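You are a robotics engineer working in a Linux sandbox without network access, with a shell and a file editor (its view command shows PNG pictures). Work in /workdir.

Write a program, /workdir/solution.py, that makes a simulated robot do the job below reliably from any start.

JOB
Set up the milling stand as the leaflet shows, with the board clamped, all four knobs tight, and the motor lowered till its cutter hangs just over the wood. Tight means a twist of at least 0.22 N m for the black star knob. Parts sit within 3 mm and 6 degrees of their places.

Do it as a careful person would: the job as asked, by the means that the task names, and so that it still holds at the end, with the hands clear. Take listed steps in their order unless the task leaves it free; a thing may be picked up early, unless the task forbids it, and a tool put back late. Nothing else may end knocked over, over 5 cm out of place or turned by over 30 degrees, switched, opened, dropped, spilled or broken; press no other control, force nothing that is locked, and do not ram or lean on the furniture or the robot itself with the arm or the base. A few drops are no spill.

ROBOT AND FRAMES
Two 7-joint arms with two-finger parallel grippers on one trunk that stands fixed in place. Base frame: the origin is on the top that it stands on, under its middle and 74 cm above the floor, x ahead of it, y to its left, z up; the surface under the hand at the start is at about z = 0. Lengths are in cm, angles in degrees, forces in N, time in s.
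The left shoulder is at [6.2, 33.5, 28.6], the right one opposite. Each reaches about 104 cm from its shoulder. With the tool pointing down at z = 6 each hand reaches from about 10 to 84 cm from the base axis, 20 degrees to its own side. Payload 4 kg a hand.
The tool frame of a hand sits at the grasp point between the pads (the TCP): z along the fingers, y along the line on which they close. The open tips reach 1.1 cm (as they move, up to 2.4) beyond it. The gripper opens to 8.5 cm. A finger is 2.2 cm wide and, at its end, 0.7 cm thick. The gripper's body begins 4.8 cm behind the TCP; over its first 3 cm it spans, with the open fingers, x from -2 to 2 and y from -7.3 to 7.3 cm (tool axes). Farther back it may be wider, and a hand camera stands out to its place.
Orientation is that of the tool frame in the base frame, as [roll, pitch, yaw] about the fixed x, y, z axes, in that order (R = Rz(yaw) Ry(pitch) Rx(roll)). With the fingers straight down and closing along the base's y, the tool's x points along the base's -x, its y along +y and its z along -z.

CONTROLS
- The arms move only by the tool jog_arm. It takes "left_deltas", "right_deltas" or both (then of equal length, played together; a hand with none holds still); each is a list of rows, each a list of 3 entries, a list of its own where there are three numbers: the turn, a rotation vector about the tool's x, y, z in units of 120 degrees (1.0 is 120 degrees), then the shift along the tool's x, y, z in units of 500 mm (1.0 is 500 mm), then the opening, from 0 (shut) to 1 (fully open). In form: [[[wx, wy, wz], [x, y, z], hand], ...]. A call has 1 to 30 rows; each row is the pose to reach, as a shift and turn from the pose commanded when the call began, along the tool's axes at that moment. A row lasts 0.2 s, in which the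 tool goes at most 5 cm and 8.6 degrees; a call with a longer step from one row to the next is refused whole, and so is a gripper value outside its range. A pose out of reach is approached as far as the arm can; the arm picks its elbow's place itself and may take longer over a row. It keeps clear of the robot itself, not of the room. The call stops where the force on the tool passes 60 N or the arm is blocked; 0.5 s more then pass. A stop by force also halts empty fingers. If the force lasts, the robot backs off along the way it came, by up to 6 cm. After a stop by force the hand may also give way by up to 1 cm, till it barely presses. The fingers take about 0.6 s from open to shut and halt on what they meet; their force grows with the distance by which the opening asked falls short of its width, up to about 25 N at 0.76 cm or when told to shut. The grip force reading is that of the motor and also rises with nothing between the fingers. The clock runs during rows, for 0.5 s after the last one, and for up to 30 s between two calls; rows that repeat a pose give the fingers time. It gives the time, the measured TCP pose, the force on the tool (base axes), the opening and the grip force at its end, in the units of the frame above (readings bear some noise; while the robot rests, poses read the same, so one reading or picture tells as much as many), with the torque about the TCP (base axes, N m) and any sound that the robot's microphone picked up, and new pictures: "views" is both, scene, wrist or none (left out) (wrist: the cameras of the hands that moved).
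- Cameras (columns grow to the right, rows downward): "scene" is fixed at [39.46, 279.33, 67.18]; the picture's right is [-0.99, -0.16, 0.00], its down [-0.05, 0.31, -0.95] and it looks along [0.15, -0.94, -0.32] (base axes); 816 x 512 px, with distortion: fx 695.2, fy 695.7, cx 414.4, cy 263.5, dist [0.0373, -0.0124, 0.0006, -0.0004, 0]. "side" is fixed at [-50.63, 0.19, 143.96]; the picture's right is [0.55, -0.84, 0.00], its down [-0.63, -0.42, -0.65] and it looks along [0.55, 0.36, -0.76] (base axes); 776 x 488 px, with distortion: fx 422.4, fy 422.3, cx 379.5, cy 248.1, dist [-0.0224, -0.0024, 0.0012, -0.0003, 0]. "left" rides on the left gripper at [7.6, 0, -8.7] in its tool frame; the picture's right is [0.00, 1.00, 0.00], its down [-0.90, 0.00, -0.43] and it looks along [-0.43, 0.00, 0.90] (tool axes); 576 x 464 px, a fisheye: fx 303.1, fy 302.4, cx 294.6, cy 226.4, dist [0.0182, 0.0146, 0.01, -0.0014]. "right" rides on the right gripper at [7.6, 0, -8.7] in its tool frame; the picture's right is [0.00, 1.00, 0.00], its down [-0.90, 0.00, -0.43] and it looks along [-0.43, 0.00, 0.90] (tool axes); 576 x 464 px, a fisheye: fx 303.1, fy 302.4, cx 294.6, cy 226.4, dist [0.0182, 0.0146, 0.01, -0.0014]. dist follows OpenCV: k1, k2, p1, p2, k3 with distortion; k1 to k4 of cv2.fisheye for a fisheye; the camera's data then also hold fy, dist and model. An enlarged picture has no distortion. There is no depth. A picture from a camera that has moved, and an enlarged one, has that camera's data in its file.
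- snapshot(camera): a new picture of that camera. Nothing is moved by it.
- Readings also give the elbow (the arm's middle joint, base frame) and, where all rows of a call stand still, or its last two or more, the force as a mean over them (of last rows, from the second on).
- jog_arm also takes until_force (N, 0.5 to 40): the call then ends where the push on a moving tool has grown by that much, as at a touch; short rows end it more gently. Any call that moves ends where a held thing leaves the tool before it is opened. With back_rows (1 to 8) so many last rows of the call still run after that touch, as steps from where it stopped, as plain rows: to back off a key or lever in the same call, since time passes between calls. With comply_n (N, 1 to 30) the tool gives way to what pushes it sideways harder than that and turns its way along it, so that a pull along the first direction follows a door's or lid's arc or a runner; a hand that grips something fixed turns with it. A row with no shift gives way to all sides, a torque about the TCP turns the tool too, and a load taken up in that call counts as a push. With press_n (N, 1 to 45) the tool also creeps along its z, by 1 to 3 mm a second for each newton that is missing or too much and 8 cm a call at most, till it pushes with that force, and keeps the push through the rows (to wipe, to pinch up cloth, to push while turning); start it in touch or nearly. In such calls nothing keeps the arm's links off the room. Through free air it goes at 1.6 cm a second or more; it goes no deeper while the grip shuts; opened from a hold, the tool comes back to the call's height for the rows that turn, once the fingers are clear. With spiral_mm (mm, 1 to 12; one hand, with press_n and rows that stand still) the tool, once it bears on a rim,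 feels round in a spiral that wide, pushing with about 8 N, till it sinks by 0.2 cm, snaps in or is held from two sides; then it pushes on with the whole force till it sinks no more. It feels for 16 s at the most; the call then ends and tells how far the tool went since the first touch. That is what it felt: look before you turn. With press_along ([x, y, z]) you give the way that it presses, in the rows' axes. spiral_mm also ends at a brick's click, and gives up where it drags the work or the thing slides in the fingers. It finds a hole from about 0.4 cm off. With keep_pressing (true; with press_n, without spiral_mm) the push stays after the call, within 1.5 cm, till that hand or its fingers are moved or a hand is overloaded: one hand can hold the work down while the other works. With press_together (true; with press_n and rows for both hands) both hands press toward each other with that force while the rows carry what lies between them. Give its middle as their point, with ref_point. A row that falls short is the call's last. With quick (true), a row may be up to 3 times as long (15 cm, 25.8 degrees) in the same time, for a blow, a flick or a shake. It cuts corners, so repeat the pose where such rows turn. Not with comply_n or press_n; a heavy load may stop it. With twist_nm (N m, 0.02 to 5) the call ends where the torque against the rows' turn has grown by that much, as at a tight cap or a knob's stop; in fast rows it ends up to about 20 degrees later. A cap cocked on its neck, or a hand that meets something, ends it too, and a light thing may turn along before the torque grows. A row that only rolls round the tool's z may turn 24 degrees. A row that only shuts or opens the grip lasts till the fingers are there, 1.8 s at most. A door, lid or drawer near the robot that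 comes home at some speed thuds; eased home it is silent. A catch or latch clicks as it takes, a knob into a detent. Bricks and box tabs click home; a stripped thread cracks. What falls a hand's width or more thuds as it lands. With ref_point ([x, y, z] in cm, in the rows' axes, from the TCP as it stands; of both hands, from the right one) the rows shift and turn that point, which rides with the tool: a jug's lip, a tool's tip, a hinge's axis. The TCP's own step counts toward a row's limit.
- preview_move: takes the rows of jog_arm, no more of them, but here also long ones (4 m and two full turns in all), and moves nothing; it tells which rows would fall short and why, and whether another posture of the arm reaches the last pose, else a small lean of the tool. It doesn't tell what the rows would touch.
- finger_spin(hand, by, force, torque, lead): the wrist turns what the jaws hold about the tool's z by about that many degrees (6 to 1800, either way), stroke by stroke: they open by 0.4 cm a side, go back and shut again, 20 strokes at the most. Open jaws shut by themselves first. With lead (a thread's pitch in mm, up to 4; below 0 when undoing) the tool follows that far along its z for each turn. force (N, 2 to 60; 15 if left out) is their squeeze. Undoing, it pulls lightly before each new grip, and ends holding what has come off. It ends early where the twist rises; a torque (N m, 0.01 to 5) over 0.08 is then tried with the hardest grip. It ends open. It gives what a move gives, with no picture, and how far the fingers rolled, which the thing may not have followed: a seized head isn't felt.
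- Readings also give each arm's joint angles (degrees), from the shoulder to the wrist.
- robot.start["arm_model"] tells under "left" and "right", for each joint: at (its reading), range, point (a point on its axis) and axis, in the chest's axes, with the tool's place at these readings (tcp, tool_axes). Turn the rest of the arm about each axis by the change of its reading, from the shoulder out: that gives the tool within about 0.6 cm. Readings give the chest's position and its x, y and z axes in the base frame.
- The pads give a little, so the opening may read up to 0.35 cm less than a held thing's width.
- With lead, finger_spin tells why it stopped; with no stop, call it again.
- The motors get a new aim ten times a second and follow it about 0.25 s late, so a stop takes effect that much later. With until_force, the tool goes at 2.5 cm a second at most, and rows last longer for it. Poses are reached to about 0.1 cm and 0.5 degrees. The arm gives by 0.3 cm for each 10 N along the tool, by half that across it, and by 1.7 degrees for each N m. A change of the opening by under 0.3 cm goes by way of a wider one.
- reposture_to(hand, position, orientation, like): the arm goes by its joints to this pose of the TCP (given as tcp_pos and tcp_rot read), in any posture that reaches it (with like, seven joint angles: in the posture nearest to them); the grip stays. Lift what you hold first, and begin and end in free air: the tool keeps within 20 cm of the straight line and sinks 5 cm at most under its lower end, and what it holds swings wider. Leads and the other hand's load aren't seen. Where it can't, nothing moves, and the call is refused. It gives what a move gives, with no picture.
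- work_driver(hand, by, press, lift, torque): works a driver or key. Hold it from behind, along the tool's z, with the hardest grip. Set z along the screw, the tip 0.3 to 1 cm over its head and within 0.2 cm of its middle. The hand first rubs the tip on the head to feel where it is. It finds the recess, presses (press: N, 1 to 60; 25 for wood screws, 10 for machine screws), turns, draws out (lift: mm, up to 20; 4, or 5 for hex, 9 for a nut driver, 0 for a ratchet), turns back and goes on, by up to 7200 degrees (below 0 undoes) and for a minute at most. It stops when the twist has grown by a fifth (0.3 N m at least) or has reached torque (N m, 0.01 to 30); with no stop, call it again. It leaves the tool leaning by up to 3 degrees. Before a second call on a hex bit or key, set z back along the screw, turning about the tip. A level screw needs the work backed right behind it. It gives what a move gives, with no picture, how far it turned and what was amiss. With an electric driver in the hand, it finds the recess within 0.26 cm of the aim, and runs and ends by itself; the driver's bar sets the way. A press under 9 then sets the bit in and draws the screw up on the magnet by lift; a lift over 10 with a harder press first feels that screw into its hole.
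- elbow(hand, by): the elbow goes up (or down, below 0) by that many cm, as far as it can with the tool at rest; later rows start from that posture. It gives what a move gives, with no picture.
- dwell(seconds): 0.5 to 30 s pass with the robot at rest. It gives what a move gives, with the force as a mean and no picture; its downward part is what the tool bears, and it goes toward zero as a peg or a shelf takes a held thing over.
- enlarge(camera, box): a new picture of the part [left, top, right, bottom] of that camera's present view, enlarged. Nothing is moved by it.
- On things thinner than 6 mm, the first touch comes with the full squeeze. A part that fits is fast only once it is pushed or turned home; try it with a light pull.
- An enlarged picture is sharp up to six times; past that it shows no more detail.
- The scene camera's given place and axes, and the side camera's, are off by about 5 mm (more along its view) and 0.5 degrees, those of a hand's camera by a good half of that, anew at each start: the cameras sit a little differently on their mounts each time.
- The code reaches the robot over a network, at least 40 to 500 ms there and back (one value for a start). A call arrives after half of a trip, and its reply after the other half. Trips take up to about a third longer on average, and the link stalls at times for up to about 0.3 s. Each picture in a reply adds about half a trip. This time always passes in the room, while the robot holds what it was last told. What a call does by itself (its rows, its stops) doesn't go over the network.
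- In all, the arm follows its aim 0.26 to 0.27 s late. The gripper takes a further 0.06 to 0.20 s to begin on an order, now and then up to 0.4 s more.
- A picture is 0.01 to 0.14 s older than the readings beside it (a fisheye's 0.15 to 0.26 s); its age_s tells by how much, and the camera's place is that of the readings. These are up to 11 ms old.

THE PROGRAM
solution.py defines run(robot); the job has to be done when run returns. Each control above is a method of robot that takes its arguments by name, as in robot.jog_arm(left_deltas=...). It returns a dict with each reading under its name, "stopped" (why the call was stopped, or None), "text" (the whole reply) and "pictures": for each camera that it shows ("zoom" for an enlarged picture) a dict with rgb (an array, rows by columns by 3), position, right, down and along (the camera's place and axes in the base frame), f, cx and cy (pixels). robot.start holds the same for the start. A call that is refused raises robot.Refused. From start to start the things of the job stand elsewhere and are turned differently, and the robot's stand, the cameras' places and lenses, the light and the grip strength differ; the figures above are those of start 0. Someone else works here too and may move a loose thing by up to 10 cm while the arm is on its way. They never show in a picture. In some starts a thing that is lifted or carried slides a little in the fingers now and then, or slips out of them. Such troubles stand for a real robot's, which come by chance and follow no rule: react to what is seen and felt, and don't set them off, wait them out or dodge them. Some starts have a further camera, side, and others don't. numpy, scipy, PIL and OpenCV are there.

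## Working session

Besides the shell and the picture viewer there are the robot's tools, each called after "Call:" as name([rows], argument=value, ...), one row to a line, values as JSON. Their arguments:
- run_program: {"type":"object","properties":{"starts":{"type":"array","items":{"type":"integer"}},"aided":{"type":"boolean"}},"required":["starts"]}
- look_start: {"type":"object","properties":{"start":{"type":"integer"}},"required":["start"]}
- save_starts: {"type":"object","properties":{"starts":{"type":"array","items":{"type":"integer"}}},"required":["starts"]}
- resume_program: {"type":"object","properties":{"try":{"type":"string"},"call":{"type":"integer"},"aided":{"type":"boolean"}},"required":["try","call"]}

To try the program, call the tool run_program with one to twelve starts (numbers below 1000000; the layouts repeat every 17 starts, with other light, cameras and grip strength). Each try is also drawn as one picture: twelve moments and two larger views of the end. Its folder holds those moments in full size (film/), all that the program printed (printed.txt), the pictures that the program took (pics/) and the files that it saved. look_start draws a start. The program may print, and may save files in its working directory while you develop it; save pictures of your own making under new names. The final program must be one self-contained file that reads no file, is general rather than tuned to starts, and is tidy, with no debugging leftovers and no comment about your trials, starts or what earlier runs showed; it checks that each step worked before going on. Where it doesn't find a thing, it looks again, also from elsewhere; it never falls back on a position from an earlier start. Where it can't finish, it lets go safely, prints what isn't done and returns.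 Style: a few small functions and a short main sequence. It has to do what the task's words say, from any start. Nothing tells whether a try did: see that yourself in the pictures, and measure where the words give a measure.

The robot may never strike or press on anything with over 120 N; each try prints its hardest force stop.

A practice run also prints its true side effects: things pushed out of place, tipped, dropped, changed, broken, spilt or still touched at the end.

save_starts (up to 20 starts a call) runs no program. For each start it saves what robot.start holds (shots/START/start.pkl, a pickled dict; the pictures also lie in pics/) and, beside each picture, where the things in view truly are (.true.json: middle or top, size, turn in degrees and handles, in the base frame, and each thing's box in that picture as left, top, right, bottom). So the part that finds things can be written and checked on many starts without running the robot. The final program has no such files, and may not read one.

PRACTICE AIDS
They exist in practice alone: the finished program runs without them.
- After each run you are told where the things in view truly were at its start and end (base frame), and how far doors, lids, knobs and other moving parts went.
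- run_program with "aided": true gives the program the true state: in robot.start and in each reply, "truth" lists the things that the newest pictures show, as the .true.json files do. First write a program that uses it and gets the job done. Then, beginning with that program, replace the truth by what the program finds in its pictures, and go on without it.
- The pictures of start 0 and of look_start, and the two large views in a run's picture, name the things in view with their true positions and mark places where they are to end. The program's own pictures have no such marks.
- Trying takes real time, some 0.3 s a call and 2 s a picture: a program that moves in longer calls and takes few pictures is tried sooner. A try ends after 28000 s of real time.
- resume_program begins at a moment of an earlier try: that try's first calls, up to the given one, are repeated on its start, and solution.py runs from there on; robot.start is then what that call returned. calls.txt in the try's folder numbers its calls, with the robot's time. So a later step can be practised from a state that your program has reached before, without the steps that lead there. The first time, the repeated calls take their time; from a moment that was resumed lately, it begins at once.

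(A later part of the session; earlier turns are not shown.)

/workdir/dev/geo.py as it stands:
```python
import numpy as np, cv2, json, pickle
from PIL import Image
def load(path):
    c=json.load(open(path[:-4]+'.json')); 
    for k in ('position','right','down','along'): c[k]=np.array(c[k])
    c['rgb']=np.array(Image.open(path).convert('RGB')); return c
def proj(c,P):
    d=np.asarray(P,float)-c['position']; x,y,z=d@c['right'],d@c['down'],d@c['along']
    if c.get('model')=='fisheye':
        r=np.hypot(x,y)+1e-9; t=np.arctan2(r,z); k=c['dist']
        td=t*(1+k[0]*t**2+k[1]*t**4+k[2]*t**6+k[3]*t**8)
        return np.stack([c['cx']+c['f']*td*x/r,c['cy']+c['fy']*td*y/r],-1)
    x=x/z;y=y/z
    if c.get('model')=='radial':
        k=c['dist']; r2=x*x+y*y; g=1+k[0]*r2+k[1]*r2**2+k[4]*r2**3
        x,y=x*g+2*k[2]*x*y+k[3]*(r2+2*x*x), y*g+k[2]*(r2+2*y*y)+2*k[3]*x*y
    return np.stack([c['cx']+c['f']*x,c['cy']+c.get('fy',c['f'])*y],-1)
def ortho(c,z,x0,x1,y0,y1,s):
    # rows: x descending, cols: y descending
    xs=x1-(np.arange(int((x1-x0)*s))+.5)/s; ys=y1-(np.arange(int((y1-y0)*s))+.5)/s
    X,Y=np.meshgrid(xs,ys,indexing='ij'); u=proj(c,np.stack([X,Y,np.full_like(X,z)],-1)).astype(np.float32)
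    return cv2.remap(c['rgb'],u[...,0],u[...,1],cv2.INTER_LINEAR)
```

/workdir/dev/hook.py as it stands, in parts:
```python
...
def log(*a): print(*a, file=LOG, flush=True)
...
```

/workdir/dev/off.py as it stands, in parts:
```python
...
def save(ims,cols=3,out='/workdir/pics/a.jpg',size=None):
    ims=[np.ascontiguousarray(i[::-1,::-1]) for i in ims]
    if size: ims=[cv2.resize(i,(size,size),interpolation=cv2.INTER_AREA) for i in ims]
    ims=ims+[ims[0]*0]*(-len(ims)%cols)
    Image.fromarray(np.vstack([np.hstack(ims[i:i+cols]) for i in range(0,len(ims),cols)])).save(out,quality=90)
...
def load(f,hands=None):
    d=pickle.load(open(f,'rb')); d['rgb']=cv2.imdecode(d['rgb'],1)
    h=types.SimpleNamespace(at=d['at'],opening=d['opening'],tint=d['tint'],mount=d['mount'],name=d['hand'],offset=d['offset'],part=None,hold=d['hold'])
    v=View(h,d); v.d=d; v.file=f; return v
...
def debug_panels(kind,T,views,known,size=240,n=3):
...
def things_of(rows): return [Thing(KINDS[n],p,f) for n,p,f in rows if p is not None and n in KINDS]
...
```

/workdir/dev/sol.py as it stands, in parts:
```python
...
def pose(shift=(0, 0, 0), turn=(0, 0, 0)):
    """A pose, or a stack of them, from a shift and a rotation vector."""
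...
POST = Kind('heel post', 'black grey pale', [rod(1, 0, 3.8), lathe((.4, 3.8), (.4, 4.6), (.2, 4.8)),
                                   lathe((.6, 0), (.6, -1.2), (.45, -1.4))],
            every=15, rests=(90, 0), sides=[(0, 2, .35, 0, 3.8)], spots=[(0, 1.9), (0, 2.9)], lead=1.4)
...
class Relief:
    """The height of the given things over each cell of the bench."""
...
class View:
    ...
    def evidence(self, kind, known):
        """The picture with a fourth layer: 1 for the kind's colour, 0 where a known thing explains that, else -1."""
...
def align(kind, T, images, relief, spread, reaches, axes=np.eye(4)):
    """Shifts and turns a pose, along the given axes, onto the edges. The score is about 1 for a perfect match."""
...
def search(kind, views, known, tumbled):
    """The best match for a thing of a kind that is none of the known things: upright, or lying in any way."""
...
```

View /workdir/pics/a.jpg

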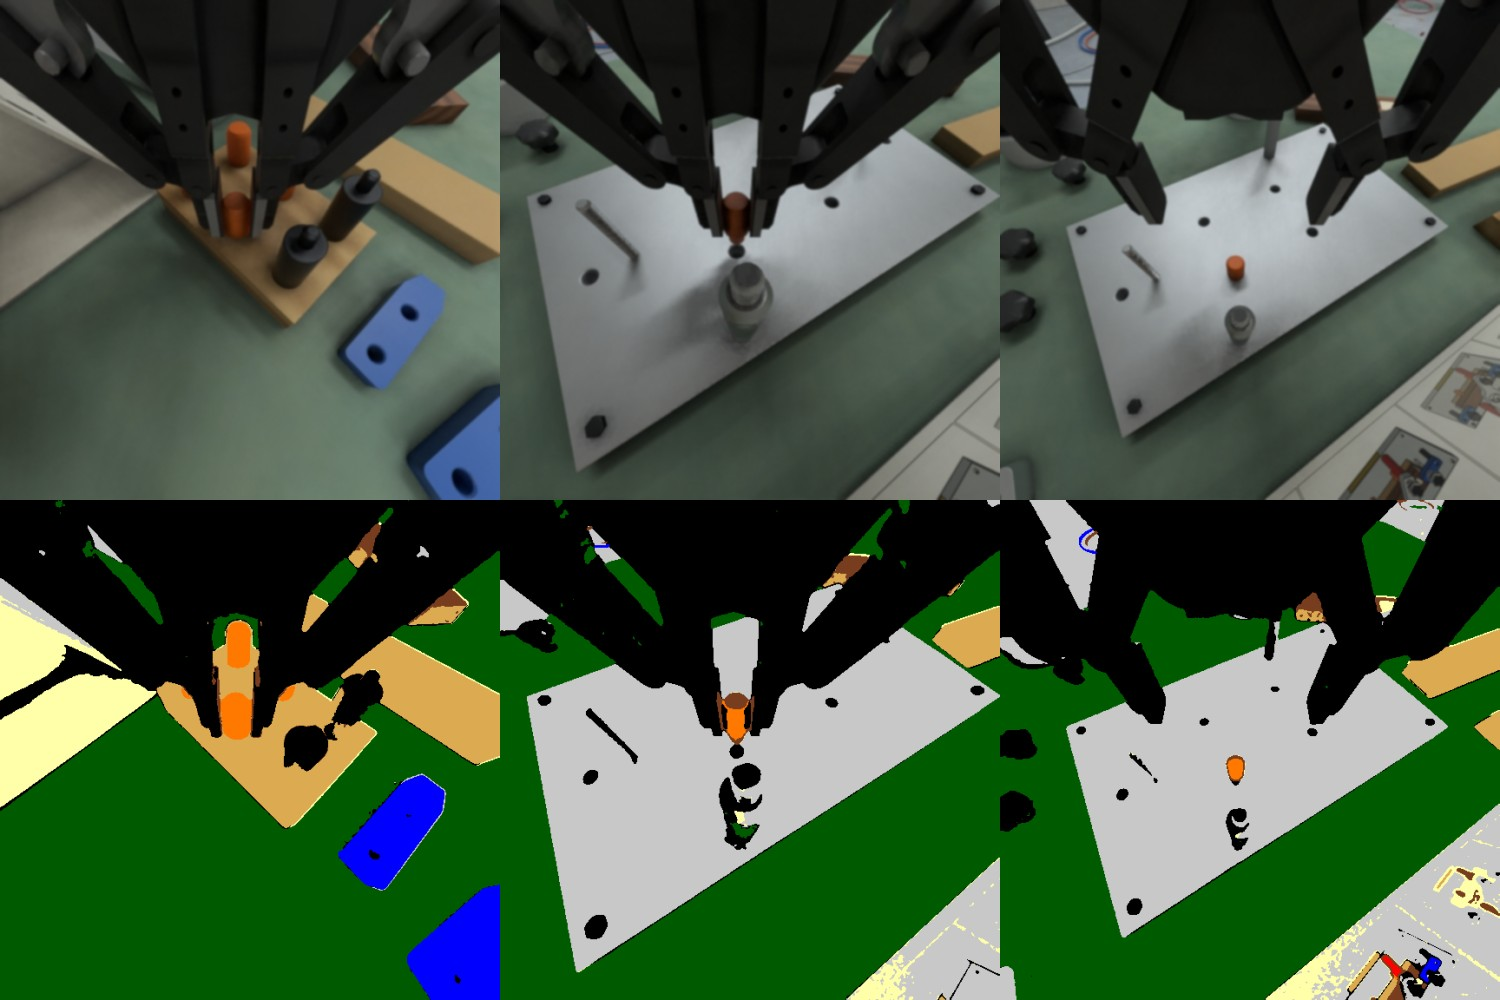

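```bash
cd /workdir; sed -n 368,416p runs/013_start17/log.txt | grep -v "False" | cut -c1-250
```

```text
==== packing board -> [30.82, 20.03, 2.0] hd -90.2 lean 0.0
# plan packing board left cost 2.8 tilt 0 at [36.1 54.4  2.4] grip [0.  0.  2.4] w 5.5 to seat (1.5s)
197 441s r rep  [14.11, -63.19, 36.95] [-180.0, 0.1, -74.8] F [-0.3, 0.0, -0.1] M [0.02, 0.01, -0.01] w 8.52 [-64, 0, 10, 95, 0, 85, 0]
198 444s l rep  [36.06, 54.37, 10.39] [-179.7, 0.0, 83.0] F [0.2, -0.4, 0.3] M [0.0, 0.0, 0.0] w 8.52 [-33, 25, 2, 117, -1, 36, -45]
199 view left f 237.7
# check packing board 0.99 True [35.85, 54.48, 0.0] hd 83.3 lean 0.0 moved [-0.23  0.06] err [0.05, 0.08, 0.0] true yaw -96.0 tilt 0 (0.1s)
200 446s l jog  [35.81, 54.47, 10.4] [-179.8, 0.0, 83.5] F [0.5, 0.2, 0.9] M [0.0, 0.03, -0.02] w 6.91 [-33, 25, 2, 118, -1, 36, -45]
201 448s l jog {'until_force': 8} [35.85, 54.46, 6.42] [-179.8, 0.0, 83.5] F [0.6, -0.1, -0.1] M [-0.05, -0.02, 0.01] w 6.91 [-33, 30, 2, 120, -2, 29, -45]
202 450s l jog {'until_force': 6} [35.84, 54.48, 2.45] [-179.8, 0.0, 83.5] F [0.0, 0.9, 0.8] M [-0.03, 0.03, 0.01] w 6.91 [-34, 36, 2, 121, -3, 22, -44]
203 452s l jog  [35.83, 54.49, 2.45] [-179.8, -0.1, 83.5] F [-0.2, 0.2, 0.5] M [0.09, -0.04, -0.02] w 5.49 [-34, 36, 2, 121, -3, 22, -44]
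204 view left f 237.7
# in_hand packing board seen-hold [ 0.01 -0.05 -0.12] rot(tool) [-0.4 -0.   0.2] | hold err [0.03, 0.1, 0.0] true yaw -96.0 tilt 0 hd 83.5 (1.8s)
205 454s l jog {'until_force': 25} [35.83, 54.46, 4.97] [-179.8, 0.0, 83.5] F [0.6, 0.5, -1.0] M [-0.01, -0.01, -0.03] w 5.49 [-35, 32, 1, 120, -1, 26, -46]
206 456s l jog  [35.76, 54.48, 16.91] [-179.8, 0.0, 83.5] F [0.4, -1.6, -1.4] M [0.01, 0.04, -0.03] w 5.49 [-34, 18, 2, 113, 0, 49, -46]
207 462s l rep  [30.58, 20.09, 16.92] [-180.0, -0.1, -90.3] F [0.8, 1.1, -1.5] M [0.0, 0.0, 0.0] w 5.49 [25, 7, -2, 127, 0, 44, 62]
208 463s l jog  [30.51, 20.13, 8.81] [-179.9, -0.1, -90.3] F [-1.1, 0.1, -1.4] M [-0.04, 0.0, -0.03] w 5.49 [25, 19, -2, 134, 1, 25, 60]
209 view left f 237.7
# in_hand packing board seen-hold [ 0.08  0.17 -0.12] rot(tool) [-0.9 -0.1  0.2] | hold err [0.01, -0.08, -0.04] true yaw 90.0 tilt 0 hd -90.3 (1.9s)
210 466s l jog {'until_force': 8} [30.56, 20.14, 4.41] [-180.0, 0.0, -90.2] F [0.7, 1.0, 1.1] M [-0.34, 0.11, 0.04] w 5.49 [26, 28, -1, 137, 3, 14, 59] stopped in row 2 (left hand): the force on the tool changed by as much as was asked; the commanded
211 468s l jog  [30.56, 20.13, 4.41] [-180.0, -0.1, -90.3] F [-0.5, -0.5, 0.2] M [-0.03, -0.01, -0.01] w 6.78 [25, 28, -1, 137, 3, 14, 59]
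212 470s l jog  [30.68, 19.99, 12.49] [-179.8, -0.2, -90.2] F [0.7, -0.2, 0.7] M [-0.03, 0.09, 0.04] w 6.78 [23, 14, -4, 131, 1, 34, 60]
213 471s l jog  [30.56, 20.05, 12.45] [-179.9, -0.1, -90.2] F [-0.5, 0.4, -0.4] M [0.01, -0.01, 0.02] w 8.53 [23, 14, -4, 132, 1, 33, 60]
214 view left f 237.7
# check packing board 0.85 True [30.68, 20.29, 2.0] hd -90.5 lean 0.0 moved [0.12 0.2 ] err [0.08, 0.09, -0.0] true yaw 90.0 tilt 0 (0.0s)
!! MISHAP the packing board does not sit right
# plan packing board right cost 1.7 tilt 0 at [30.7 20.3  4.4] grip [0.  0.  2.4] w 5.5 to seat (0.2s)
215 477s l rep  [14.15, 63.26, 36.99] [179.8, -0.2, 75.1] F [0.2, 0.4, -0.4] M [0.0, -0.02, -0.01] w 8.53 [-57, 0, 17, 95, 0, 84, 0]
216 486s r rep  [30.69, 20.25, 12.34] [-179.8, 0.0, 89.7] F [-0.3, 0.1, 0.0] M [-0.01, -0.01, -0.02] w 8.52 [64, 46, -1, 69, 0, 63, 24]
217 view right f 237.7
# check packing board 0.99 True [30.55, 20.17, 2.0] hd -90.3 lean 0.0 moved [-0.13 -0.12] err [-0.05, -0.03, -0.0] true yaw 90.0 tilt 0 (0.0s)
218 487s r jog  [30.63, 20.19, 12.4] [-179.8, 0.0, 89.7] F [-0.6, 0.5, 0.3] M [-0.03, -0.01, -0.01] w 6.91 [64, 46, -1, 70, 0, 63, 24]
219 489s r jog {'until_force': 8} [30.6, 20.18, 8.4] [-179.8, 0.0, 89.7] F [0.6, 0.2, -0.8] M [0.0, 0.0, 0.03] w 6.91 [64, 49, -1, 72, 0, 58, 24]
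220 491s r jog {'until_force': 6} [30.59, 20.14, 4.39] [-179.8, 0.0, 89.7] F [0.2, 0.7, -0.4] M [-0.02, 0.01, 0.01] w 6.91 [64, 52, -1, 74, 1, 53, 23]
221 493s r jog  [30.59, 20.15, 4.4] [-179.8, -0.1, 89.7] F [-0.2, -0.2, 2.3] M [-0.12, 0.05, 0.02] w 5.49 [64, 52, -1, 74, 1, 53, 24]
222 view right f 237.7
# in_hand packing board seen-hold [-0.04  0.   -0.1 ] rot(tool) [-0.  -0.1  0.1] | hold err [-0.02, -0.02, 0.01] true yaw 90.0 tilt 0 hd 89.7 (2.0s)
223 495s r jog {'until_force': 25} [30.6, 20.07, 6.89] [-179.8, 0.0, 89.7] F [0.5, -0.6, -1.9] M [0.02, 0.01, 0.01] w 5.49 [64, 50, -1, 73, 1, 56, 23]
224 496s r jog  [30.54, 20.12, 12.87] [-179.8, 0.0, 89.7] F [-0.2, 0.2, -2.3] M [0.01, -0.01, 0.01] w 5.49 [63, 46, -2, 69, 1, 64, 23]
225 497s r rep  [30.49, 19.98, 12.91] [-179.8, 0.0, 89.7] F [-0.1, -0.7, -1.7] M [0.0, 0.01, 0.03] w 5.49 [63, 46, -2, 70, 1, 63, 23]
226 498s r jog  [30.49, 20.0, 8.75] [-179.8, -0.1, 89.7] F [-0.3, 0.2, -2.4] M [-0.02, -0.01, -0.01] w 5.49 [63, 49, -2, 72, 1, 58, 23]
227 view right f 237.7
# in_hand packing board seen-hold [-0.03  0.   -0.08] rot(tool) [-0.2 -0.1  0.1] | hold err [-0.02, 0.03, 0.06] true yaw 90.0 tilt 0 hd 89.7 (2.0s)
228 500s r jog {'until_force': 8} [30.59, 20.05, 4.41] [-179.8, 0.0, 89.7] F [-0.7, -1.3, 2.8] M [0.07, -0.08, 0.05] w 5.49 [63, 52, -2, 74, 2, 53, 23]
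229 502s r jog  [30.58, 20.04, 4.41] [-179.8, 0.0, 89.7] F [-0.2, 0.0, 0.7] M [-0.02, 0.0, -0.04] w 6.77 [63, 52, -2, 74, 2, 53, 23]
230 504s r jog  [30.55, 19.93, 12.15] [-179.8, -0.1, 89.7] F [-0.1, 0.2, -0.9] M [0.01, 0.0, 0.01] w 6.77 [63, 46, -2, 71, 2, 62, 23]
231 505s r jog  [30.56, 19.95, 12.15] [-179.8, -0.1, 89.7] F [0.2, -0.1, -0.7] M [-0.01, -0.02, 0.01] w 8.52 [63, 46, -2, 71, 2, 62, 23]
232 view right f 237.7
# check packing board 0.99 True [30.58, 20.05, 2.0] hd 89.7 lean 0.0 moved [0.06 0.03] err [-0.02, -0.05, -0.0] true yaw 90.0 tilt 0 (0.0s)
```

```bash
cd /workdir; sed -n 245,310p runs/013_start7/log.txt | grep -v "^# check.*err.*(0" | cut -c1-330
```

```text
158 384s r jog  [30.43, -35.66, 12.98] [-179.8, 0.0, -45.2] F [-0.5, 0.0, 0.1] M [0.02, -0.01, 0.03] w 3.18 [-5, 9, 2, 136, 0, 33, -37]
159 386s r jog  [30.45, -35.66, 12.94] [-179.8, 0.1, -45.3] F [-0.5, 0.2, -0.1] M [0.03, -0.02, -0.03] w 8.53 [-5, 9, 2, 136, 0, 33, -37]
160 view right f 237.7
==== heel post -> [30.48, -3.98, 2.0] hd -0.5 lean 0.0
# plan heel post left cost 1.9 tilt 0 at [51.4 15.7  5.5] grip [0.  0.  3.1] w 2 to seat (1.0s)
161 392s r rep  [14.07, -63.26, 37.0] [-179.7, -0.1, -74.7] F [-0.8, -1.0, 0.0] M [-0.03, 0.03, 0.01] w 8.53 [-52, 0, 23, 95, 0, 84, 0]
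162 396s l rep  [51.35, 15.67, 13.45] [-179.9, 0.0, -24.2] F [0.2, -0.9, 0.7] M [0.0, -0.02, 0.0] w 8.53 [19, 34, -1, 93, 1, 52, 2]
163 view left f 237.7
# check rack 0.99 True [50.76, 10.86, 0.0] hd 110.0 lean 0.0 moved [0.14 0.06]  (0.0s)
164 400s l jog  [51.37, 15.71, 13.47] [180.0, -0.1, -24.2] F [-0.8, 0.6, -0.3] M [0.02, 0.0, 0.0] w 3.46 [19, 34, -1, 93, 1, 52, 2]
165 402s l jog {'until_force': 8} [51.51, 15.74, 9.69] [180.0, -0.1, -24.2] F [0.1, 0.6, -0.4] M [-0.05, -0.02, 0.05] w 3.46 [19, 37, -1, 95, 1, 47, 2]
166 404s l jog {'until_force': 6} [51.44, 15.7, 5.51] [180.0, 0.0, -24.2] F [0.2, 0.6, -0.8] M [-0.01, -0.01, 0.01] w 3.46 [19, 41, -1, 97, 1, 41, 2]
167 407s l jog  [51.51, 15.63, 5.59] [179.9, -0.1, -24.2] F [0.7, -1.2, 0.2] M [-0.02, -0.04, 0.02] w 2.01 [19, 41, -1, 97, 1, 41, 2]
168 view left f 237.7
# in_hand heel post seen-hold [-0.01  0.03  0.23] rot(tool) [-1.5 -0.2  0.1] | hold err [0.17, -0.06, 0.08] true yaw -70.0 tilt 0 hd -24.2 (2.7s)
169 409s l jog {'until_force': 25} [51.57, 15.61, 7.09] [180.0, -0.1, -24.2] F [-1.3, 0.2, 0.0] M [0.0, 0.05, 0.0] w 2.01 [20, 40, 0, 96, 0, 43, 3]
170 410s l jog  [51.47, 15.59, 9.01] [180.0, -0.1, -24.2] F [-0.6, 0.5, -0.4] M [-0.03, -0.01, 0.02] w 2.01 [20, 38, 0, 95, 0, 46, 3]
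171 413s l rep  [30.53, -4.18, 8.92] [-180.0, 0.0, -60.2] F [-0.7, -0.5, -0.9] M [-0.01, 0.01, 0.0] w 2.01 [56, 34, 0, 104, 0, 41, 3]
172 414s l jog  [30.54, -4.1, 8.1] [180.0, 0.0, -60.1] F [0.5, 0.2, -0.4] M [-0.03, -0.02, 0.04] w 2.01 [56, 35, 0, 104, 0, 40, 3]
173 view left f 237.7
# in_hand heel post seen-hold [ 0.01 -0.06 -1.12] rot(tool) [-1.8  5.   0.1] | hold err [0.22, -0.36, 1.59] true yaw -110.0 tilt 0 hd -60.1 (2.4s)
174 416s l jog {'until_force': 8} [30.56, -4.13, 8.08] [180.0, 0.0, -60.1] F [-0.1, 0.6, 0.3] M [0.04, 0.0, 0.0] w 2.01 [56, 35, 0, 104, 0, 40, 3] stopped in row 1 (left hand): the force on the tool changed by as much as was asked; the commanded pose now lies on the row's line, as far along as the tool got
175 423s l jog {'press_n': 15, 'press_along': [np.float64(2.14137387796106e-16), np.float64(2.476858029765242e-16), np.float64(0.9999999999999998)], 'spiral_mm': 4} [30.69, -4.56, 6.7] [-179.8, -1.2, -60.2] F [0.7, 0.2, 0.4] M [0.0, -0.04, -0.04] w 2.01 [56, 36, 0, 105, 1, 36, 2] the left tool went since the first touch: [0.15, 
176 440s l jog {'press_n': 15, 'press_along': [np.float64(-0.020942419883356888), np.float64(0.0034898858576848423), np.float64(0.9997745924687872)], 'spiral_mm': 4} [30.76, -4.54, 6.68] [-180.0, -0.7, -57.6] F [-5.0, 0.4, 8.8] M [0.14, 0.26, 0.05] w 1.93 [55, 36, 0, 105, 0, 37, 0] the left tool went since the first touch: [0.08
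!! MISHAP the heel post does not go in
177 442s l jog  [30.87, -4.35, 12.32] [-179.7, -1.1, -57.6] F [0.4, -0.6, -1.5] M [0.01, 0.01, -0.01] w 1.93 [55, 30, 0, 102, 1, 45, 0]
178 445s l rep  [51.42, 15.69, 12.68] [-179.8, 0.1, -24.3] F [0.5, -0.1, -0.1] M [0.03, 0.02, -0.01] w 1.93 [20, 34, -1, 93, 1, 51, 2]
179 446s l jog  [51.27, 15.61, 8.31] [-179.8, 0.0, -24.3] F [-0.2, 0.0, -1.3] M [0.0, 0.01, -0.03] w 1.93 [20, 38, -1, 96, 1, 45, 2]
180 448s l jog {'until_force': 5} [51.35, 15.66, 7.07] [-179.8, 0.1, -24.3] F [-1.6, 0.5, -0.9] M [0.0, 0.02, -0.01] w 1.93 [20, 39, -1, 96, 1, 43, 2] stopped in row 2 (left hand): the force on the tool changed by as much as was asked; the commanded pose now lies on the row's line, as far along as the tool got
181 450s l jog  [51.41, 15.56, 7.05] [-179.8, 0.1, -24.3] F [-0.1, 0.4, 0.2] M [-0.02, 0.05, 0.01] w 3.18 [20, 40, -1, 96, 1, 43, 2]
182 451s l jog  [51.19, 15.92, 15.15] [-179.8, 0.0, -24.3] F [0.4, 0.3, 0.2] M [0.01, -0.02, 0.0] w 3.18 [19, 32, -1, 92, 1, 55, 2]
183 453s l jog  [51.2, 15.91, 15.1] [-179.8, 0.1, -24.3] F [0.2, -1.0, 0.1] M [-0.03, -0.06, 0.02] w 8.5 [19, 32, -1, 92, 1, 55, 2]
# plan heel post left cost 1.9 tilt 0 at [51.3 15.7  5.5] grip [0.  0.  3.1] w 2 to seat (1.0s)
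184 455s l rep  [51.33, 15.69, 13.46] [-179.8, 0.2, -24.3] F [-0.1, -0.1, 0.8] M [-0.03, 0.02, -0.03] w 8.5 [19, 34, -1, 93, 1, 52, 2]
185 view left f 237.7
# check rack 0.99 True [50.49, 10.81, 0.0] hd 112.4 lean 0.0 moved [-0.27 -0.05]  (0.0s)
186 458s l jog  [51.34, 15.69, 13.47] [-179.8, 0.1, -24.3] F [0.1, 0.8, -0.6] M [-0.02, 0.0, 0.03] w 3.44 [19, 34, -1, 93, 1, 52, 2]
187 461s l jog {'until_force': 8} [51.3, 15.59, 9.39] [-179.8, 0.1, -24.3] F [-0.4, -0.4, 0.1] M [-0.01, -0.01, 0.01] w 3.44 [20, 37, -1, 95, 1, 46, 2]
188 463s l jog {'until_force': 6} [51.19, 15.57, 5.45] [-179.8, 0.1, -24.3] F [0.7, 0.2, 0.2] M [0.01, 0.0, -0.02] w 3.44 [20, 41, -1, 97, 1, 41, 2]
189 465s l jog  [51.2, 15.58, 5.53] [-179.9, 0.1, -24.3] F [-0.7, 0.1, 0.3] M [-0.04, -0.01, -0.02] w 1.94 [20, 41, -1, 97, 1, 41, 2]
190 view left f 237.7
# in_hand heel post seen-hold [0.02 0.04 0.33] rot(tool) [-0.8  0.7  0.1] | hold err [0.38, -0.15, 0.08] true yaw -77.0 tilt 1 hd -24.3 (2.1s)
191 468s l jog {'until_force': 25} [51.23, 15.55, 6.92] [-179.8, 0.1, -24.3] F [-0.3, 0.1, -0.8] M [-0.02, 0.01, -0.02] w 1.94 [20, 40, -1, 96, 1, 43, 2]
192 469s l jog  [51.25, 15.58, 8.9] [-179.8, 0.1, -24.3] F [0.5, 0.1, -0.6] M [0.0, -0.01, 0.06] w 1.94 [20, 38, -1, 95, 1, 46, 2]
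193 472s l rep  [30.51, -4.04, 8.91] [179.8, -0.1, -60.0] F [-1.3, 0.4, -0.5] M [0.02, 0.03, 0.01] w 1.94 [55, 34, -1, 104, 0, 41, 3]
194 473s l jog  [30.51, -4.03, 8.08] [179.8, -0.1, -60.0] F [0.2, -0.2, -0.5] M [-0.01, -0.03, 0.01] w 1.94 [55, 35, -1, 105, 0, 40, 3]
195 view left f 237.7
# in_hand heel post seen-hold [0.   0.07 0.56] rot(tool) [-0.1 -3.3 -0.3] | hold err [0.25, -0.41, 0.03] true yaw -112.0 tilt 0 hd -60.0 (2.1s)
196 475s l jog {'until_force': 8} [30.38, -4.13, 6.51] [179.8, -0.1, -60.0] F [-0.7, 0.3, -0.2] M [0.03, 0.02, -0.02] w 1.94 [55, 36, -1, 105, 0, 37, 2] stopped in row 2 (left hand): the force on the tool changed by as much as was asked; the commanded pose now lies on the row's line, as far along as the tool got
197 482s l jog {'press_n': 15, 'press_along': [np.float64(-0.0017453283658980237), np.float64(-0.0034906460986583554), np.float64(0.999992384580357)], 'spiral_mm': 4} [30.65, -4.48, 5.1] [179.9, -0.4, -60.1] F [0.5, 0.5, -0.3] M [0.0, -0.02, 0.01] w 1.94 [55, 38, -1, 105, 1, 35, 2] the left tool went since the first touch: [0.26
198 484s l jog  [30.65, -4.49, 5.09] [179.9, -0.4, -60.1] F [0.2, 0.4, 0.7] M [0.0, 0.0, 0.0] w 3.15 [55, 38, -1, 105, 1, 35, 2]
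199 485s l jog  [30.66, -4.63, 12.98] [179.9, -0.4, -60.1] F [1.2, 0.5, 0.1] M [0.02, -0.03, 0.02] w 3.15 [55, 30, -1, 101, 1, 47, 2]
200 487s l jog  [30.64, -4.59, 12.9] [179.9, -0.3, -60.1] F [1.0, -0.8, 0.4] M [0.0, -0.02, 0.01] w 8.5 [55, 30, -1, 101, 1, 47, 2]
201 view left f 237.7
==== strap clamp -> [30.25, -31.98, 5.8] hd -90.5 lean 0.0
# plan strap clamp right cost 4.5 tilt 0 at [43.6 22.3  2.7] grip [ 1.2  0.  -1.5] w 2.6 to seat (0.2s)
202 495s l rep  [14.06, 63.24, 36.95] [179.9, 0.1, 74.9] F [0.6, 0.1, -1.0] M [0.0, -0.01, -0.01] w 8.5 [-64, 0, 11, 95, 0, 85, 0]
203 504s r rep  [41.84, 19.76, 31.71] [-179.9, 0.1, -3.9] F [0.4, -0.4, -0.1] M [-0.01, 0.03, -0.02] w 8.53 [55, 52, 0, 21, 0, 105, -59]
204 507s r jog  [43.58, 22.28, 10.71] [-179.8, 0.1, -3.9] F [-0.3, -0.1, 0.5] M [0.03, -0.04, 0.01] w 8.53 [55, 59, 0, 44, 0, 75, -59]
205 view right f 237.7
```

```bash
cd /workdir/dev; cat > steps.py <<'E'
import sys,re
for f in sys.argv[1:]:
    print('#####',f); out=''; t0=0; t=0
    for l in open(f+'/log.txt'):
        l=l.rstrip()
        m=re.match(r'\d+ (\d+)s',l)
        if m: t=int(m[1])
        if l.startswith('===='):
            print(out,f'[{t-t0}s]'); t0=t; out=l.split('->')[0][5:].split()[-2][:4]+' '+l.split('->')[0][5:].split()[-1][:4]+':'
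        elif l.startswith('# plan'):
            m=re.search(r'(left|right) cost (\S+) tilt (\S+).* to (\S+)',l); out+=f" {m[1][0].upper()}{m[3]}{'' if m[4]=='seat' else '>stage'}"
        elif l.startswith('# in_hand'):
            m=re.search(r'seen-hold \[(.*?)\] rot\(tool\) \[(.*?)\].*?(?:err \[(.*?)\].*tilt (\d+))?( hd|$)',l)
            g=lambda s,k:' '.join(str(round(float(a)*k)) for a in s.replace(',',' ').split()) if s else ''
            out+=f" <{g(m[1],10)}/{g(m[2],1)} e {g(m[3],10)} t{m[4]}>"
        elif 'first touch' in l:
            m=re.search(r'first touch: \[(.*?)\]',l); out+=' SP['+' '.join(str(round(float(a)*10)) for a in m[1].split(','))+']'
        elif 'press_n' in l: out+=' PRESS'
        elif ' fin ' in l: out+=' spin'
        elif 'MISHAP' in l: out+=' !!'+l[13:]
        elif 'REFUSED' in l: out+=' REFUSED'
    print(out,f'[{t-t0}s]')
E
python3 steps.py ../runs/013_start17 ../runs/013_start12 ../runs/013_start7 | cut -c1-260
```

```text
##### ../runs/013_start17
 [86s]
stop peg: L0 <0 0 1/0 0 0 e 1 1 -1 t0> <1 0 -14/0 6 0 e 1 -1 0 t0> !! stop peg does not sit right R0 <0 0 0/-1 0 0 e 0 0 0 t1> <0 0 0/0 -2 0 e 0 0 -1 t1> [105s]
stop peg: L0 <0 0 -13/0 0 0 e 1 1 0 t1> <0 -1 -15/-1 5 0 e 0 0 0 t1> !! stop peg does not sit right R0 <0 0 0/0 -1 0 e 0 0 0 t0> <0 0 0/0 -2 0 e 0 0 1 t0> [82s]
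stop peg: L0 <0 0 0/0 -1 0 e 1 1 0 t1> <1 0 -15/1 4 0 e 1 0 0 t1> !! stop peg does not sit right R0 <0 0 -1/-1 -1 0 e 0 0 1 t1> <0 0 -1/-1 -1 0 e 0 0 2 t1> [78s]
stop peg: L15 <-3 -1 -12/0 0 0 e 0 0 0 t1> <-4 1 -9/2 -11 -1 e 0 0 0 t1> !! stop peg does not sit right R0 <0 0 0/-1 -1 0 e 0 0 0 t1> <0 0 1/-1 -2 0 e 0 0 0 t1> [81s]
pack boar: L0 <0 0 -1/0 0 0 e 0 1 0 t0> <1 2 -1/-1 0 0 e 0 -1 0 t0> !! packing board does not sit right R0 <0 0 -1/0 0 0 e 0 0 0 t0> <0 0 -1/0 0 0 e 0 0 1 t0> [73s]
hard boar: L15 <0 0 -1/0 0 0 e 0 1 0 t0> <0 0 -1/0 0 0 e 0 1 0 t0> [35s]
heel post: L0 <0 0 1/-1 0 0 e 1 0 0 t0> <0 1 2/0 -2 0 e 1 -1 0 t1> [32s]
heel post: L0 <0 0 0/0 0 0 e 1 1 0 t0> <0 1 1/0 -1 0 e 0 0 0 t0> [31s]
stra clam: L0 <1 1 -1/0 0 0 e -2 0 0 t0> <1 1 -2/0 0 0 e 1 1 0 t0> [28s]
stra clam: L0 <1 0 -1/0 0 0 e -1 1 0 t0> <0 1 -2/0 -1 0 e 0 -2 0 t0> SP[0 -2 0] [42s]
star knob: L0 <1 0 -2/1 -1 1 e  tNone> <1 1 -4/0 2 0 e  tNone> spin spin spin [215s]
star knob: L0 <1 -1 -1/0 -3 0 e  tNone> <-1 1 -4/0 3 -1 e  tNone> SP[0 -1 0] spin spin spin [228s]
dept slee: R0 <0 0 0/0 0 0 e 0 0 0 t0> <0 0 1/0 -1 0 e 0 1 -1 t0> [38s]
dept slee: L0 <1 1 -1/0 0 0 e 0 0 0 t0> <0 1 -1/0 -1 0 e 0 1 0 t0> [45s]
moto brid: L0 <1 0 0/0 0 0 e 0 1 0 t0> <1 1 -1/0 0 0 e 0 1 1 t0> [30s]
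star knob: R0 <0 -1 -1/0 6 1 e 0 0 0 t1> <0 -1 -1/0 3 0 e 0 0 0 t1> spin spin spin [221s]
star knob: R15>stage <-1 -1 -1/0 2 0 e 0 0 0 t1> R0 <1 0 -1/1 -2 2 e 0 0 0 t1> <0 -1 -1/0 3 0 e 0 0 0 t2> spin spin spin [229s]
mill moto: R0 <0 0 0/0 0 -1 e 1 0 1 t0> <0 -1 -1/0 0 -1 e 0 1 1 t0> [33s]
##### ../runs/013_start12
 [102s]
stop peg: L0 <0 0 -15/0 0 0 e 0 0 0 t0> <0 -1 -16/-1 4 0 e 1 0 -1 t1> [57s]
stop peg: L0 <0 0 -15/0 0 0 e 1 -1 -1 t0> <1 -1 -16/0 6 0 e 1 -1 0 t0> [33s]
stop peg: L0 <0 0 -13/-1 0 0 e 1 0 0 t1> <1 0 -11/0 6 0 e 1 -1 -1 t1> [34s]
stop peg: L0 <0 0 -15/1 0 0 e 1 -1 0 t1> <1 -1 -16/-1 6 0 e 1 -1 0 t1> [31s]
pack boar: L0 <0 0 -1/0 0 0 e 0 0 0 t0> <1 -1 -6/-2 0 0 e 0 0 5 t0> PRESS PRESS [43s]
hard boar: R15 <-1 1 -2/0 -1 0 e 0 -1 1 t0> <-1 0 -1/-1 -1 0 e 0 0 0 t0> [44s]
heel post: L0 <0 0 -1/0 1 0 e 1 0 0 t0> <1 0 0/0 0 0 e 1 -1 1 t0> [41s]
heel post: L0 <0 0 0/0 0 0 e 0 0 0 t0> <0 0 0/0 1 0 e 0 0 -1 t0> [35s]
stra clam: L0 <1 0 -1/0 -1 0 e -1 0 0 t0> <0 -1 -2/0 -1 0 e 0 0 0 t0> SP[0 4 -24] [39s]
stra clam: L0 <1 0 -1/0 0 0 e -1 0 0 t0> <0 0 -1/0 0 0 e 0 -1 0 t0> [39s]
star knob: L0 <1 -1 0/0 -4 0 e 0 -1 1 t1> <0 1 -1/0 2 0 e 1 0 0 t1> spin spin spin [222s]
star knob: L0 <1 -1 0/0 -3 0 e 0 -1 0 t1> <0 1 -2/0 2 0 e 0 0 0 t1> spin spin spin [221s]
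dept slee: R15 <-1 0 0/0 0 1 e 0 0 0 t0> <0 0 0/0 -1 0 e 0 0 0 t0> SP[1 1 -1] SP[-1 -2 -1] [78s]
dept slee: R15 <0 0 0/0 0 1 e 0 0 0 t0> <0 -1 0/1 -1 1 e -1 0 0 t0> [37s]
moto brid: R0 <-1 1 -1/0 0 0 e 0 -1 1 t0> <0 -1 -1/0 -1 0 e 0 0 1 t0> [44s]
star knob: L0 <1 -1 -2/-2 -2 2 e  tNone> <0 1 -3/0 2 -1 e  tNone> spin spin spin [221s]
star knob: L0 <1 0 -1/0 -4 0 e  tNone> <0 1 -2/0 2 0 e  tNone> spin spin spin [214s]
mill moto: R0 <0 0 0/0 0 0 e 0 0 0 t0> <0 0 0/0 1 0 e -1 0 0 t0> [43s]
##### ../runs/013_start7
 [109s]
stop peg: L0 <0 0 -15/-1 0 0 e 0 0 0 t0> <0 -1 -16/-2 5 0 e 0 -1 1 t0> [61s]
stop peg: L0 <0 0 -14/0 0 0 e 0 0 -1 t0> <0 0 -16/0 2 0 e 0 0 1 t0> SP[0 1 -12] [35s]
stop peg: L0 <0 0 -15/-1 0 0 e -1 0 0 t1> <1 0 -15/0 2 0 e 0 0 0 t1> [31s]
stop peg: L0 <0 0 -16/-1 0 0 e 0 0 0 t0> <1 0 -15/0 3 0 e 0 1 0 t0> [35s]
pack boar: L0 <0 0 -1/0 0 0 e 0 0 1 t0> <0 0 -1/-1 0 0 e 0 0 -1 t0> [33s]
hard boar: L0 <0 -1 -1/2 0 0 e 0 0 0 t0> <1 0 0/2 0 0 e 0 0 0 t0> [35s]
heel post: R0 <0 0 -1/0 1 0 e 0 0 0 t0> <0 0 -2/0 2 0 e -1 1 1 t0> [47s]
heel post: L0 <0 0 2/-2 0 0 e 2 -1 1 t0> <0 -1 -11/-2 5 0 e 2 -4 16 t0> SP[2 -4 -14] SP[1 0 0] !! heel post does not go in L0 <0 0 3/-1 1 0 e 4 -2 1 t1> <0 1 6/0 -3 0 e 2 -4 0 t0> SP[3 -3 -14] [101s]
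stra clam: R0 <1 0 -1/0 0 1 e -1 0 1 t0> <0 -1 -1/0 0 0 e 0 2 0 t0> SP[-1 1 -23] [52s]
stra clam: L0 <2 1 -1/0 -1 0 e -3 0 0 t0> <0 2 -3/0 -2 0 e 0 -2 2 t1> SP[0 -1 0] [61s]
star knob: R0 <0 0 -1/-1 -1 -1 e 0 0 0 t0> <-1 0 -1/0 2 0 e 0 0 0 t0> spin spin spin [222s]
star knob: R0 <1 -1 1/0 -4 1 e  tNone> <0 -1 0/0 2 0 e  tNone> spin spin spin [218s]
dept slee: R0 <0 0 0/0 0 0 e 1 -1 0 t0> <0 0 -4/0 -1 0 e 1 1 4 t0> SP[0 0 0] SP[1 -1 0] [58s]
dept slee: R15 <0 0 0/0 0 0 e 0 0 0 t0> !! depth sleeve slipped out of the fingers R45 <0 -1 0/0 0 0 e 0 -1 0 t90> REFUSED R45 <-1 -1 -3/0 2 0 e -1 0 1 t90> <-2 2 -2/0 -1 0 e 1 -2 0 t180> [115s]
moto brid: R0 <0 0 0/0 0 0 e  tNone> <0 0 0/0 0 0 e  tNone> [44s]
star knob: R15>stage <0 0 0/0 3 0 e  tNone> L0 <1 0 -1/0 -2 -2 e  tNone> <0 1 -2/0 2 0 e  tNone> spin spin spin [254s]
star knob: R30>stage <0 0 0/0 1 1 e 0 0 0 t0> R0 <0 -1 -2/0 3 -1 e -1 -1 0 t1> <0 0 -2/1 0 -1 e -2 -1 0 t1> spin spin spin [253s]
mill moto: R0 <0 0 0/1 -1 -1 e 0 -1 0 t0> <0 0 -5/0 0 0 e 0 0 5 t0> SP[3 1 1] SP[5 2 1] [72s]
```

```bash
cd /workdir; grep -h " fin " runs/013_start12/log.txt | cut -c1-480 | head -8; sed -n 440,485p runs/013_start7/log.txt | grep -v "^# check" | cut -c1-220
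```

```text
226 589s l fin {'by': 1800, 'lead': 1.25, 'torque': 0.35, 'force': 20} [30.5, -12.24, 11.07] [179.7, 0.2, 100.4] F [-1.3, -0.2, -0.6] M [0.0, -0.03, 0.0] w 5.19 [31, 53, -57, 87, 47, 66, 161] fingers rolled: 920.0 strokes: 6
227 649s l fin {'by': 1800, 'lead': 1.25, 'torque': 0.35, 'force': 20} [30.54, -12.19, 10.82] [-179.3, -0.2, 100.8] F [-0.8, 0.1, 0.9] M [-0.01, 0.0, 0.0] w 5.19 [30, 54, -59, 86, 48, 67, 161] fingers rolled: 720.0 strokes: 5
228 715s l fin {'by': 1800, 'lead': 1.25, 'torque': 0.35, 'force': 20} [30.5, -12.24, 10.81] [179.7, -0.2, -105.2] F [0.5, -0.1, -0.4] M [0.01, 0.01, 0.0] w 5.19 [48, 41, -22, 88, 17, 53, 29] fingers rolled: 552.0 strokes: 6 stopped: the twist at the wrist rose to the torque asked for
246 811s l fin {'by': 1800, 'lead': 1.25, 'torque': 0.35, 'force': 20} [30.47, 12.19, 10.71] [179.6, 0.1, 90.1] F [-0.3, 0.0, -0.4] M [-0.02, 0.02, 0.01] w 5.17 [-8, 45, -75, 124, 56, 56, 170] fingers rolled: 930.0 strokes: 6
247 871s l fin {'by': 1800, 'lead': 1.25, 'torque': 0.35, 'force': 20} [30.52, 12.18, 10.52] [-179.5, 0.5, 89.9] F [-0.3, 0.4, 0.1] M [0.0, 0.04, 0.0] w 5.17 [-9, 47, -76, 124, 56, 57, 170] fingers rolled: 720.0 strokes: 5
248 936s l fin {'by': 1800, 'lead': 1.25, 'torque': 0.35, 'force': 20} [30.49, 12.2, 10.33] [-179.9, -0.6, -113.3] F [0.4, 0.6, 0.6] M [-0.03, 0.0, 0.01] w 5.17 [11, 26, -36, 125, 26, 35, 46] fingers rolled: 552.0 strokes: 6 stopped: the twist at the wrist rose to the torque asked for
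321 1202s l fin {'by': 1800, 'lead': 1.25, 'torque': 0.35, 'force': 20} [21.33, 7.73, 15.5] [-180.0, 0.4, 60.0] F [-0.5, 1.0, 0.6] M [-0.01, -0.01, 0.01] w 5.19 [2, 52, -96, 124, 55, 73, 175] fingers rolled: 960.0 strokes: 6
322 1263s l fin {'by': 1800, 'lead': 1.25, 'torque': 0.35, 'force': 20} [21.28, 7.68, 15.21] [-179.8, -0.6, 60.4] F [0.2, 0.4, 0.0] M [-0.01, 0.03, 0.01] w 5.19 [3, 51, -94, 124, 54, 72, 175] fingers rolled: 720.0 strokes: 5
300 1108s r jog  [13.42, -55.6, 14.85] [-179.8, 15.0, -73.9] F [0.8, -0.4, -1.0] M [0.0, 0.01, 0.02] w 4.26 [-70, 16, 2, 124, -1, 54, 0]
301 1111s r jog {'until_force': 8} [13.54, -55.74, 10.82] [-179.8, 15.1, -73.9] F [-0.1, 0.2, 0.4] M [0.0, 0.03, 0.03] w 4.26 [-70, 21, 2, 127, -1, 46, 0]
302 1113s r jog {'until_force': 6} [13.41, -55.84, 6.73] [-179.8, 15.0, -73.9] F [0.0, 0.5, 0.0] M [-0.02, 0.03, -0.02] w 4.26 [-70, 28, 2, 129, -2, 37, 1]
303 1115s r jog  [13.4, -55.83, 6.74] [-179.8, 15.0, -73.9] F [-0.3, -0.2, 0.6] M [0.01, -0.02, -0.02] w 2.83 [-70, 28, 2, 129, -2, 37, 1]
304 view right f 237.7
# in_hand depth sleeve seen-hold [0.01 0.   0.  ] rot(tool) [ 0.   0.5 -0. ] | hold err [-0.01, 0.05, 0.01] true yaw -79.0 tilt 0 hd -74.0 (2.7s)
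305 1118s r jog {'until_force': 25} [13.38, -55.79, 9.28] [-179.8, 14.9, -73.9] F [-0.1, -0.9, -0.9] M [-0.02, 0.01, -0.04] w 2.83 [-70, 24, 3, 128, -2, 42, 1]
306 1120s r jog  [13.41, -55.69, 19.31] [-179.8, 15.0, -73.9] F [0.1, -0.1, -2.1] M [0.0, 0.0, 0.03] w 2.83 [-69, 11, 4, 120, -1, 63, 0]
307 1124s r rep  [37.63, -39.18, 20.68] [179.8, 15.2, -7.4] F [-0.8, 0.8, 0.7] M [-0.11, 0.01, 0.08] w 0.02 [-10, 19, 0, 104, 1, 71, 2] heard: thud stopped (right hand): the held thing left the tool; the commanded pose i
!! MISHAP the depth sleeve slipped out of the fingers
308 1126s r jog  [37.55, -39.47, 20.69] [179.7, 15.2, -7.9] F [-0.4, -0.5, 0.8] M [0.04, -0.01, -0.01] w 1.22 [-11, 19, 0, 104, 1, 71, 2]
309 1127s r jog  [37.75, -39.43, 28.85] [179.7, 15.0, -7.9] F [-0.6, 0.5, -0.7] M [0.02, 0.0, 0.0] w 1.22 [-10, 14, 0, 94, 1, 85, 2]
310 1129s r jog  [37.76, -39.46, 28.8] [179.7, 15.2, -7.9] F [-0.3, 0.4, -0.5] M [0.01, 0.04, -0.03] w 8.5 [-10, 15, 0, 94, 1, 85, 2]
311 1133s r rep  [35.29, -41.1, 21.96] [-179.7, -0.1, 39.9] F [-0.9, -0.3, 0.6] M [0.01, 0.0, -0.01] w 8.5 [-20, 6, -4, 117, 0, 56, 55]
312 view right f 237.7
313 1140s r rep  [36.06, -36.58, 21.97] [-179.9, 0.0, -60.1] F [-0.1, -0.6, 0.4] M [-0.03, 0.01, -0.02] w 8.5 [-6, 5, 0, 118, 0, 56, -52]
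314 view right f 237.7
# search depth sleeve 0.96 [20.71, -56.34, 1.4] hd 129.0 lean 90.0 err [-0.05, 0.02, 0.0] true yaw -51.0 tilt 90 (0.9s)
# plan depth sleeve right cost 15.7 tilt 45 at [ 25.4 -52.6   2.9] grip [1.5 0.  6. ] w 2.8 to seat (0.9s)
315 1148s r rep  [25.34, -52.59, 10.88] [-179.9, 45.1, 39.0] F [0.0, -0.2, -0.6] M [0.01, 0.02, 0.0] w 8.5 [-9, 37, 0, 121, 37, 60, 18]
316 view right f 237.7
317 1151s r jog  [25.32, -52.73, 10.77] [-179.9, 45.2, 38.9] F [0.4, -0.4, 0.5] M [0.0, 0.01, 0.01] w 4.23 [-9, 37, 0, 121, 37, 60, 18]
318 1154s r jog {'until_force': 8} [25.31, -52.8, 6.83] [-179.9, 45.2, 38.9] F [0.7, 0.4, 0.0] M [0.02, -0.03, -0.02] w 4.23 [-8, 43, 1, 121, 39, 55, 14]
319 1156s r jog {'until_force': 6} [25.31, -52.82, 2.78] [-179.9, 45.2, 38.9] F [0.2, 0.5, 0.8] M [0.0, -0.02, -0.03] w 4.23 [-8, 49, 2, 121, 41, 50, 10]
320 1158s r jog  [25.3, -52.82, 2.8] [-179.9, 45.2, 38.9] F [-0.1, 0.5, 0.0] M [-0.01, 0.03, -0.02] w 2.8 [-8, 49, 2, 121, 41, 50, 10]
321 view right f 237.7
# in_hand depth sleeve seen-hold [-0.01 -0.08 -0.02] rot(tool) [ 0.1 -0.1 -0.2] | hold err [-0.05, -0.06, 0.03] true yaw -51.0 tilt 90 hd 19.4 (2.6s)
322 1161s r jog {'until_force': 25} [25.22, -52.83, 5.27] [-179.9, 45.1, 38.9] F [0.2, -0.1, -1.5] M [0.03, -0.01, 0.0] w 2.8 [-8, 45, 1, 122, 40, 53, 12]
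323 1163s r jog  [25.23, -52.55, 20.43] [-179.9, 45.0, 38.9] F [0.0, -0.5, -0.8] M [0.01, 0.04, 0.04] w 2.8 [-10, 24, 0, 117, 33, 75, 28]
324 reposture_to REFUSED it found no way there; nothing moved {'position': [40.4, -26.6, 20.4], 'like': [29.2, 39.6, -0.0, 87.1, 21.1, 93.8, -155.9], 'orientation': [-180.0, -45.0, -120.3]}
325 1165s r rep  [25.32, -52.72, 10.28] [179.6, 45.1, 38.9] F [-0.8, -0.8, -1.2] M [0.06, -0.02, -0.02] w 2.8 [-8, 38, 0, 121, 37, 59, 17]
326 1169s r jog {'until_force': 5} [25.05, -52.76, 2.8] [179.6, 45.1, 38.9] F [1.0, -0.5, 4.2] M [0.03, -0.05, 0.0] w 2.8 [-7, 49, 3, 122, 41, 49, 9]
327 1171s r jog  [25.06, -52.78, 2.69] [-179.7, 45.1, 39.4] F [-0.5, -0.5, -0.1] M [-0.04, 0.0, 0.0] w 4.02 [-7, 49, 2, 122, 41, 49, 10]
328 1172s r jog  [25.27, -52.76, 10.56] [-179.7, 44.9, 39.4] F [0.5, 0.2, 0.5] M [0.0, -0.03, -0.01] w 4.02 [-9, 37, 0, 121, 37, 59, 18]
329 1174s r jog  [25.24, -52.82, 10.48] [-179.7, 45.1, 39.4] F [0.1, 0.6, 0.3] M [0.01, -0.01, 0.0] w 8.52 [-9, 37, 0, 121, 37, 59, 18]
# plan depth sleeve right cost 15.1 tilt 45 at [ 25.2 -52.9   2.7] grip [1.2 0.  5.7] w 2.8 to seat (1.0s)
330 1177s r rep  [25.18, -52.86, 10.68] [-179.7, 45.1, 39.4] F [0.2, -0.3, -0.8] M [0.01, 0.0, -0.01] w 8.52 [-9, 37, 0, 121, 37, 60, 18]
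```

```bash
cd /workdir/dev; export OMP_NUM_THREADS=1 OPENBLAS_NUM_THREADS=1; grep -h "check heel post" ../runs/013_start*/log.txt | awk '{print $5,$6}' | sort | uniq -c | sort -k2 | tr '\n' ';'; cat > t13.py <<'E'
from off import *
rows=[]
for f,at in (('7/v163',(51.4,15.7)),('7/v185',(51.4,15.7)),('7/v201',(30.5,-4.2)),('17/v033',(46,55.5))):
    v=load(f'/workdir/runs/013_start{f}.pkl'); th=things_of(v.d['things'])
    p=min([t for t in th if t.kind is POST],key=lambda t:norm(t.pose[:2,3]-at)); known=[t for t in th if t is not p and t.kind.colours]
    m=align(POST,p.pose,{v:v.evidence(POST,known)},Relief(known),(1,1,0,0,0,8),(1.2,.8,.5,.3,.2)); print(m.score,m.shown,m.pose[:3,3],p.pose[:3,3])
    rows.append(debug_panels(POST,m.pose,[v],known,size=330,n=1))
Image.fromarray(np.vstack([np.hstack(rows[:2]),np.hstack(rows[2:])])).save('/workdir/pics/a.jpg',quality=90)
E
python3 t13.py
```

```text
      6 0.00 False;      1 0.02 False;      2 0.08 False;      2 0.15 False;      1 0.39 False;      1 0.43 False;      1 0.44 False;      2 0.48 False;      1 0.50 False;      2 0.51 False;      1 0.53 False;      1 0.54 False;      2 0.55 False;      3 0.56 False;      3 0.57 False;      1 0.58 False;      2 0.59 False;      2 0.60 False;      3 0.62 False;      1 0.63 False;      1 0.66 False;      1 0.67 False;      2 0.68 False;      2 0.69 False;      1 0.71 False;      1 0.72 False;      1 0.74 False;      1 0.78 False;      1 0.89 False;0.561324 False [51.31160275 15.96797063  2.39997602] [51.38636072 15.68464995  2.39997602]
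0.5657104 False [50.91115541 15.97729495  2.40493659] [51.34748968 15.70216068  2.40493659]
0.71645504 False [30.53114343 -4.06374975  2.        ] [30.52834312 -4.11113624  2.        ]
0.59353435 False [45.97653314 55.50537413  2.39997602] [46.11002529 55.46394913  2.39997602]
```

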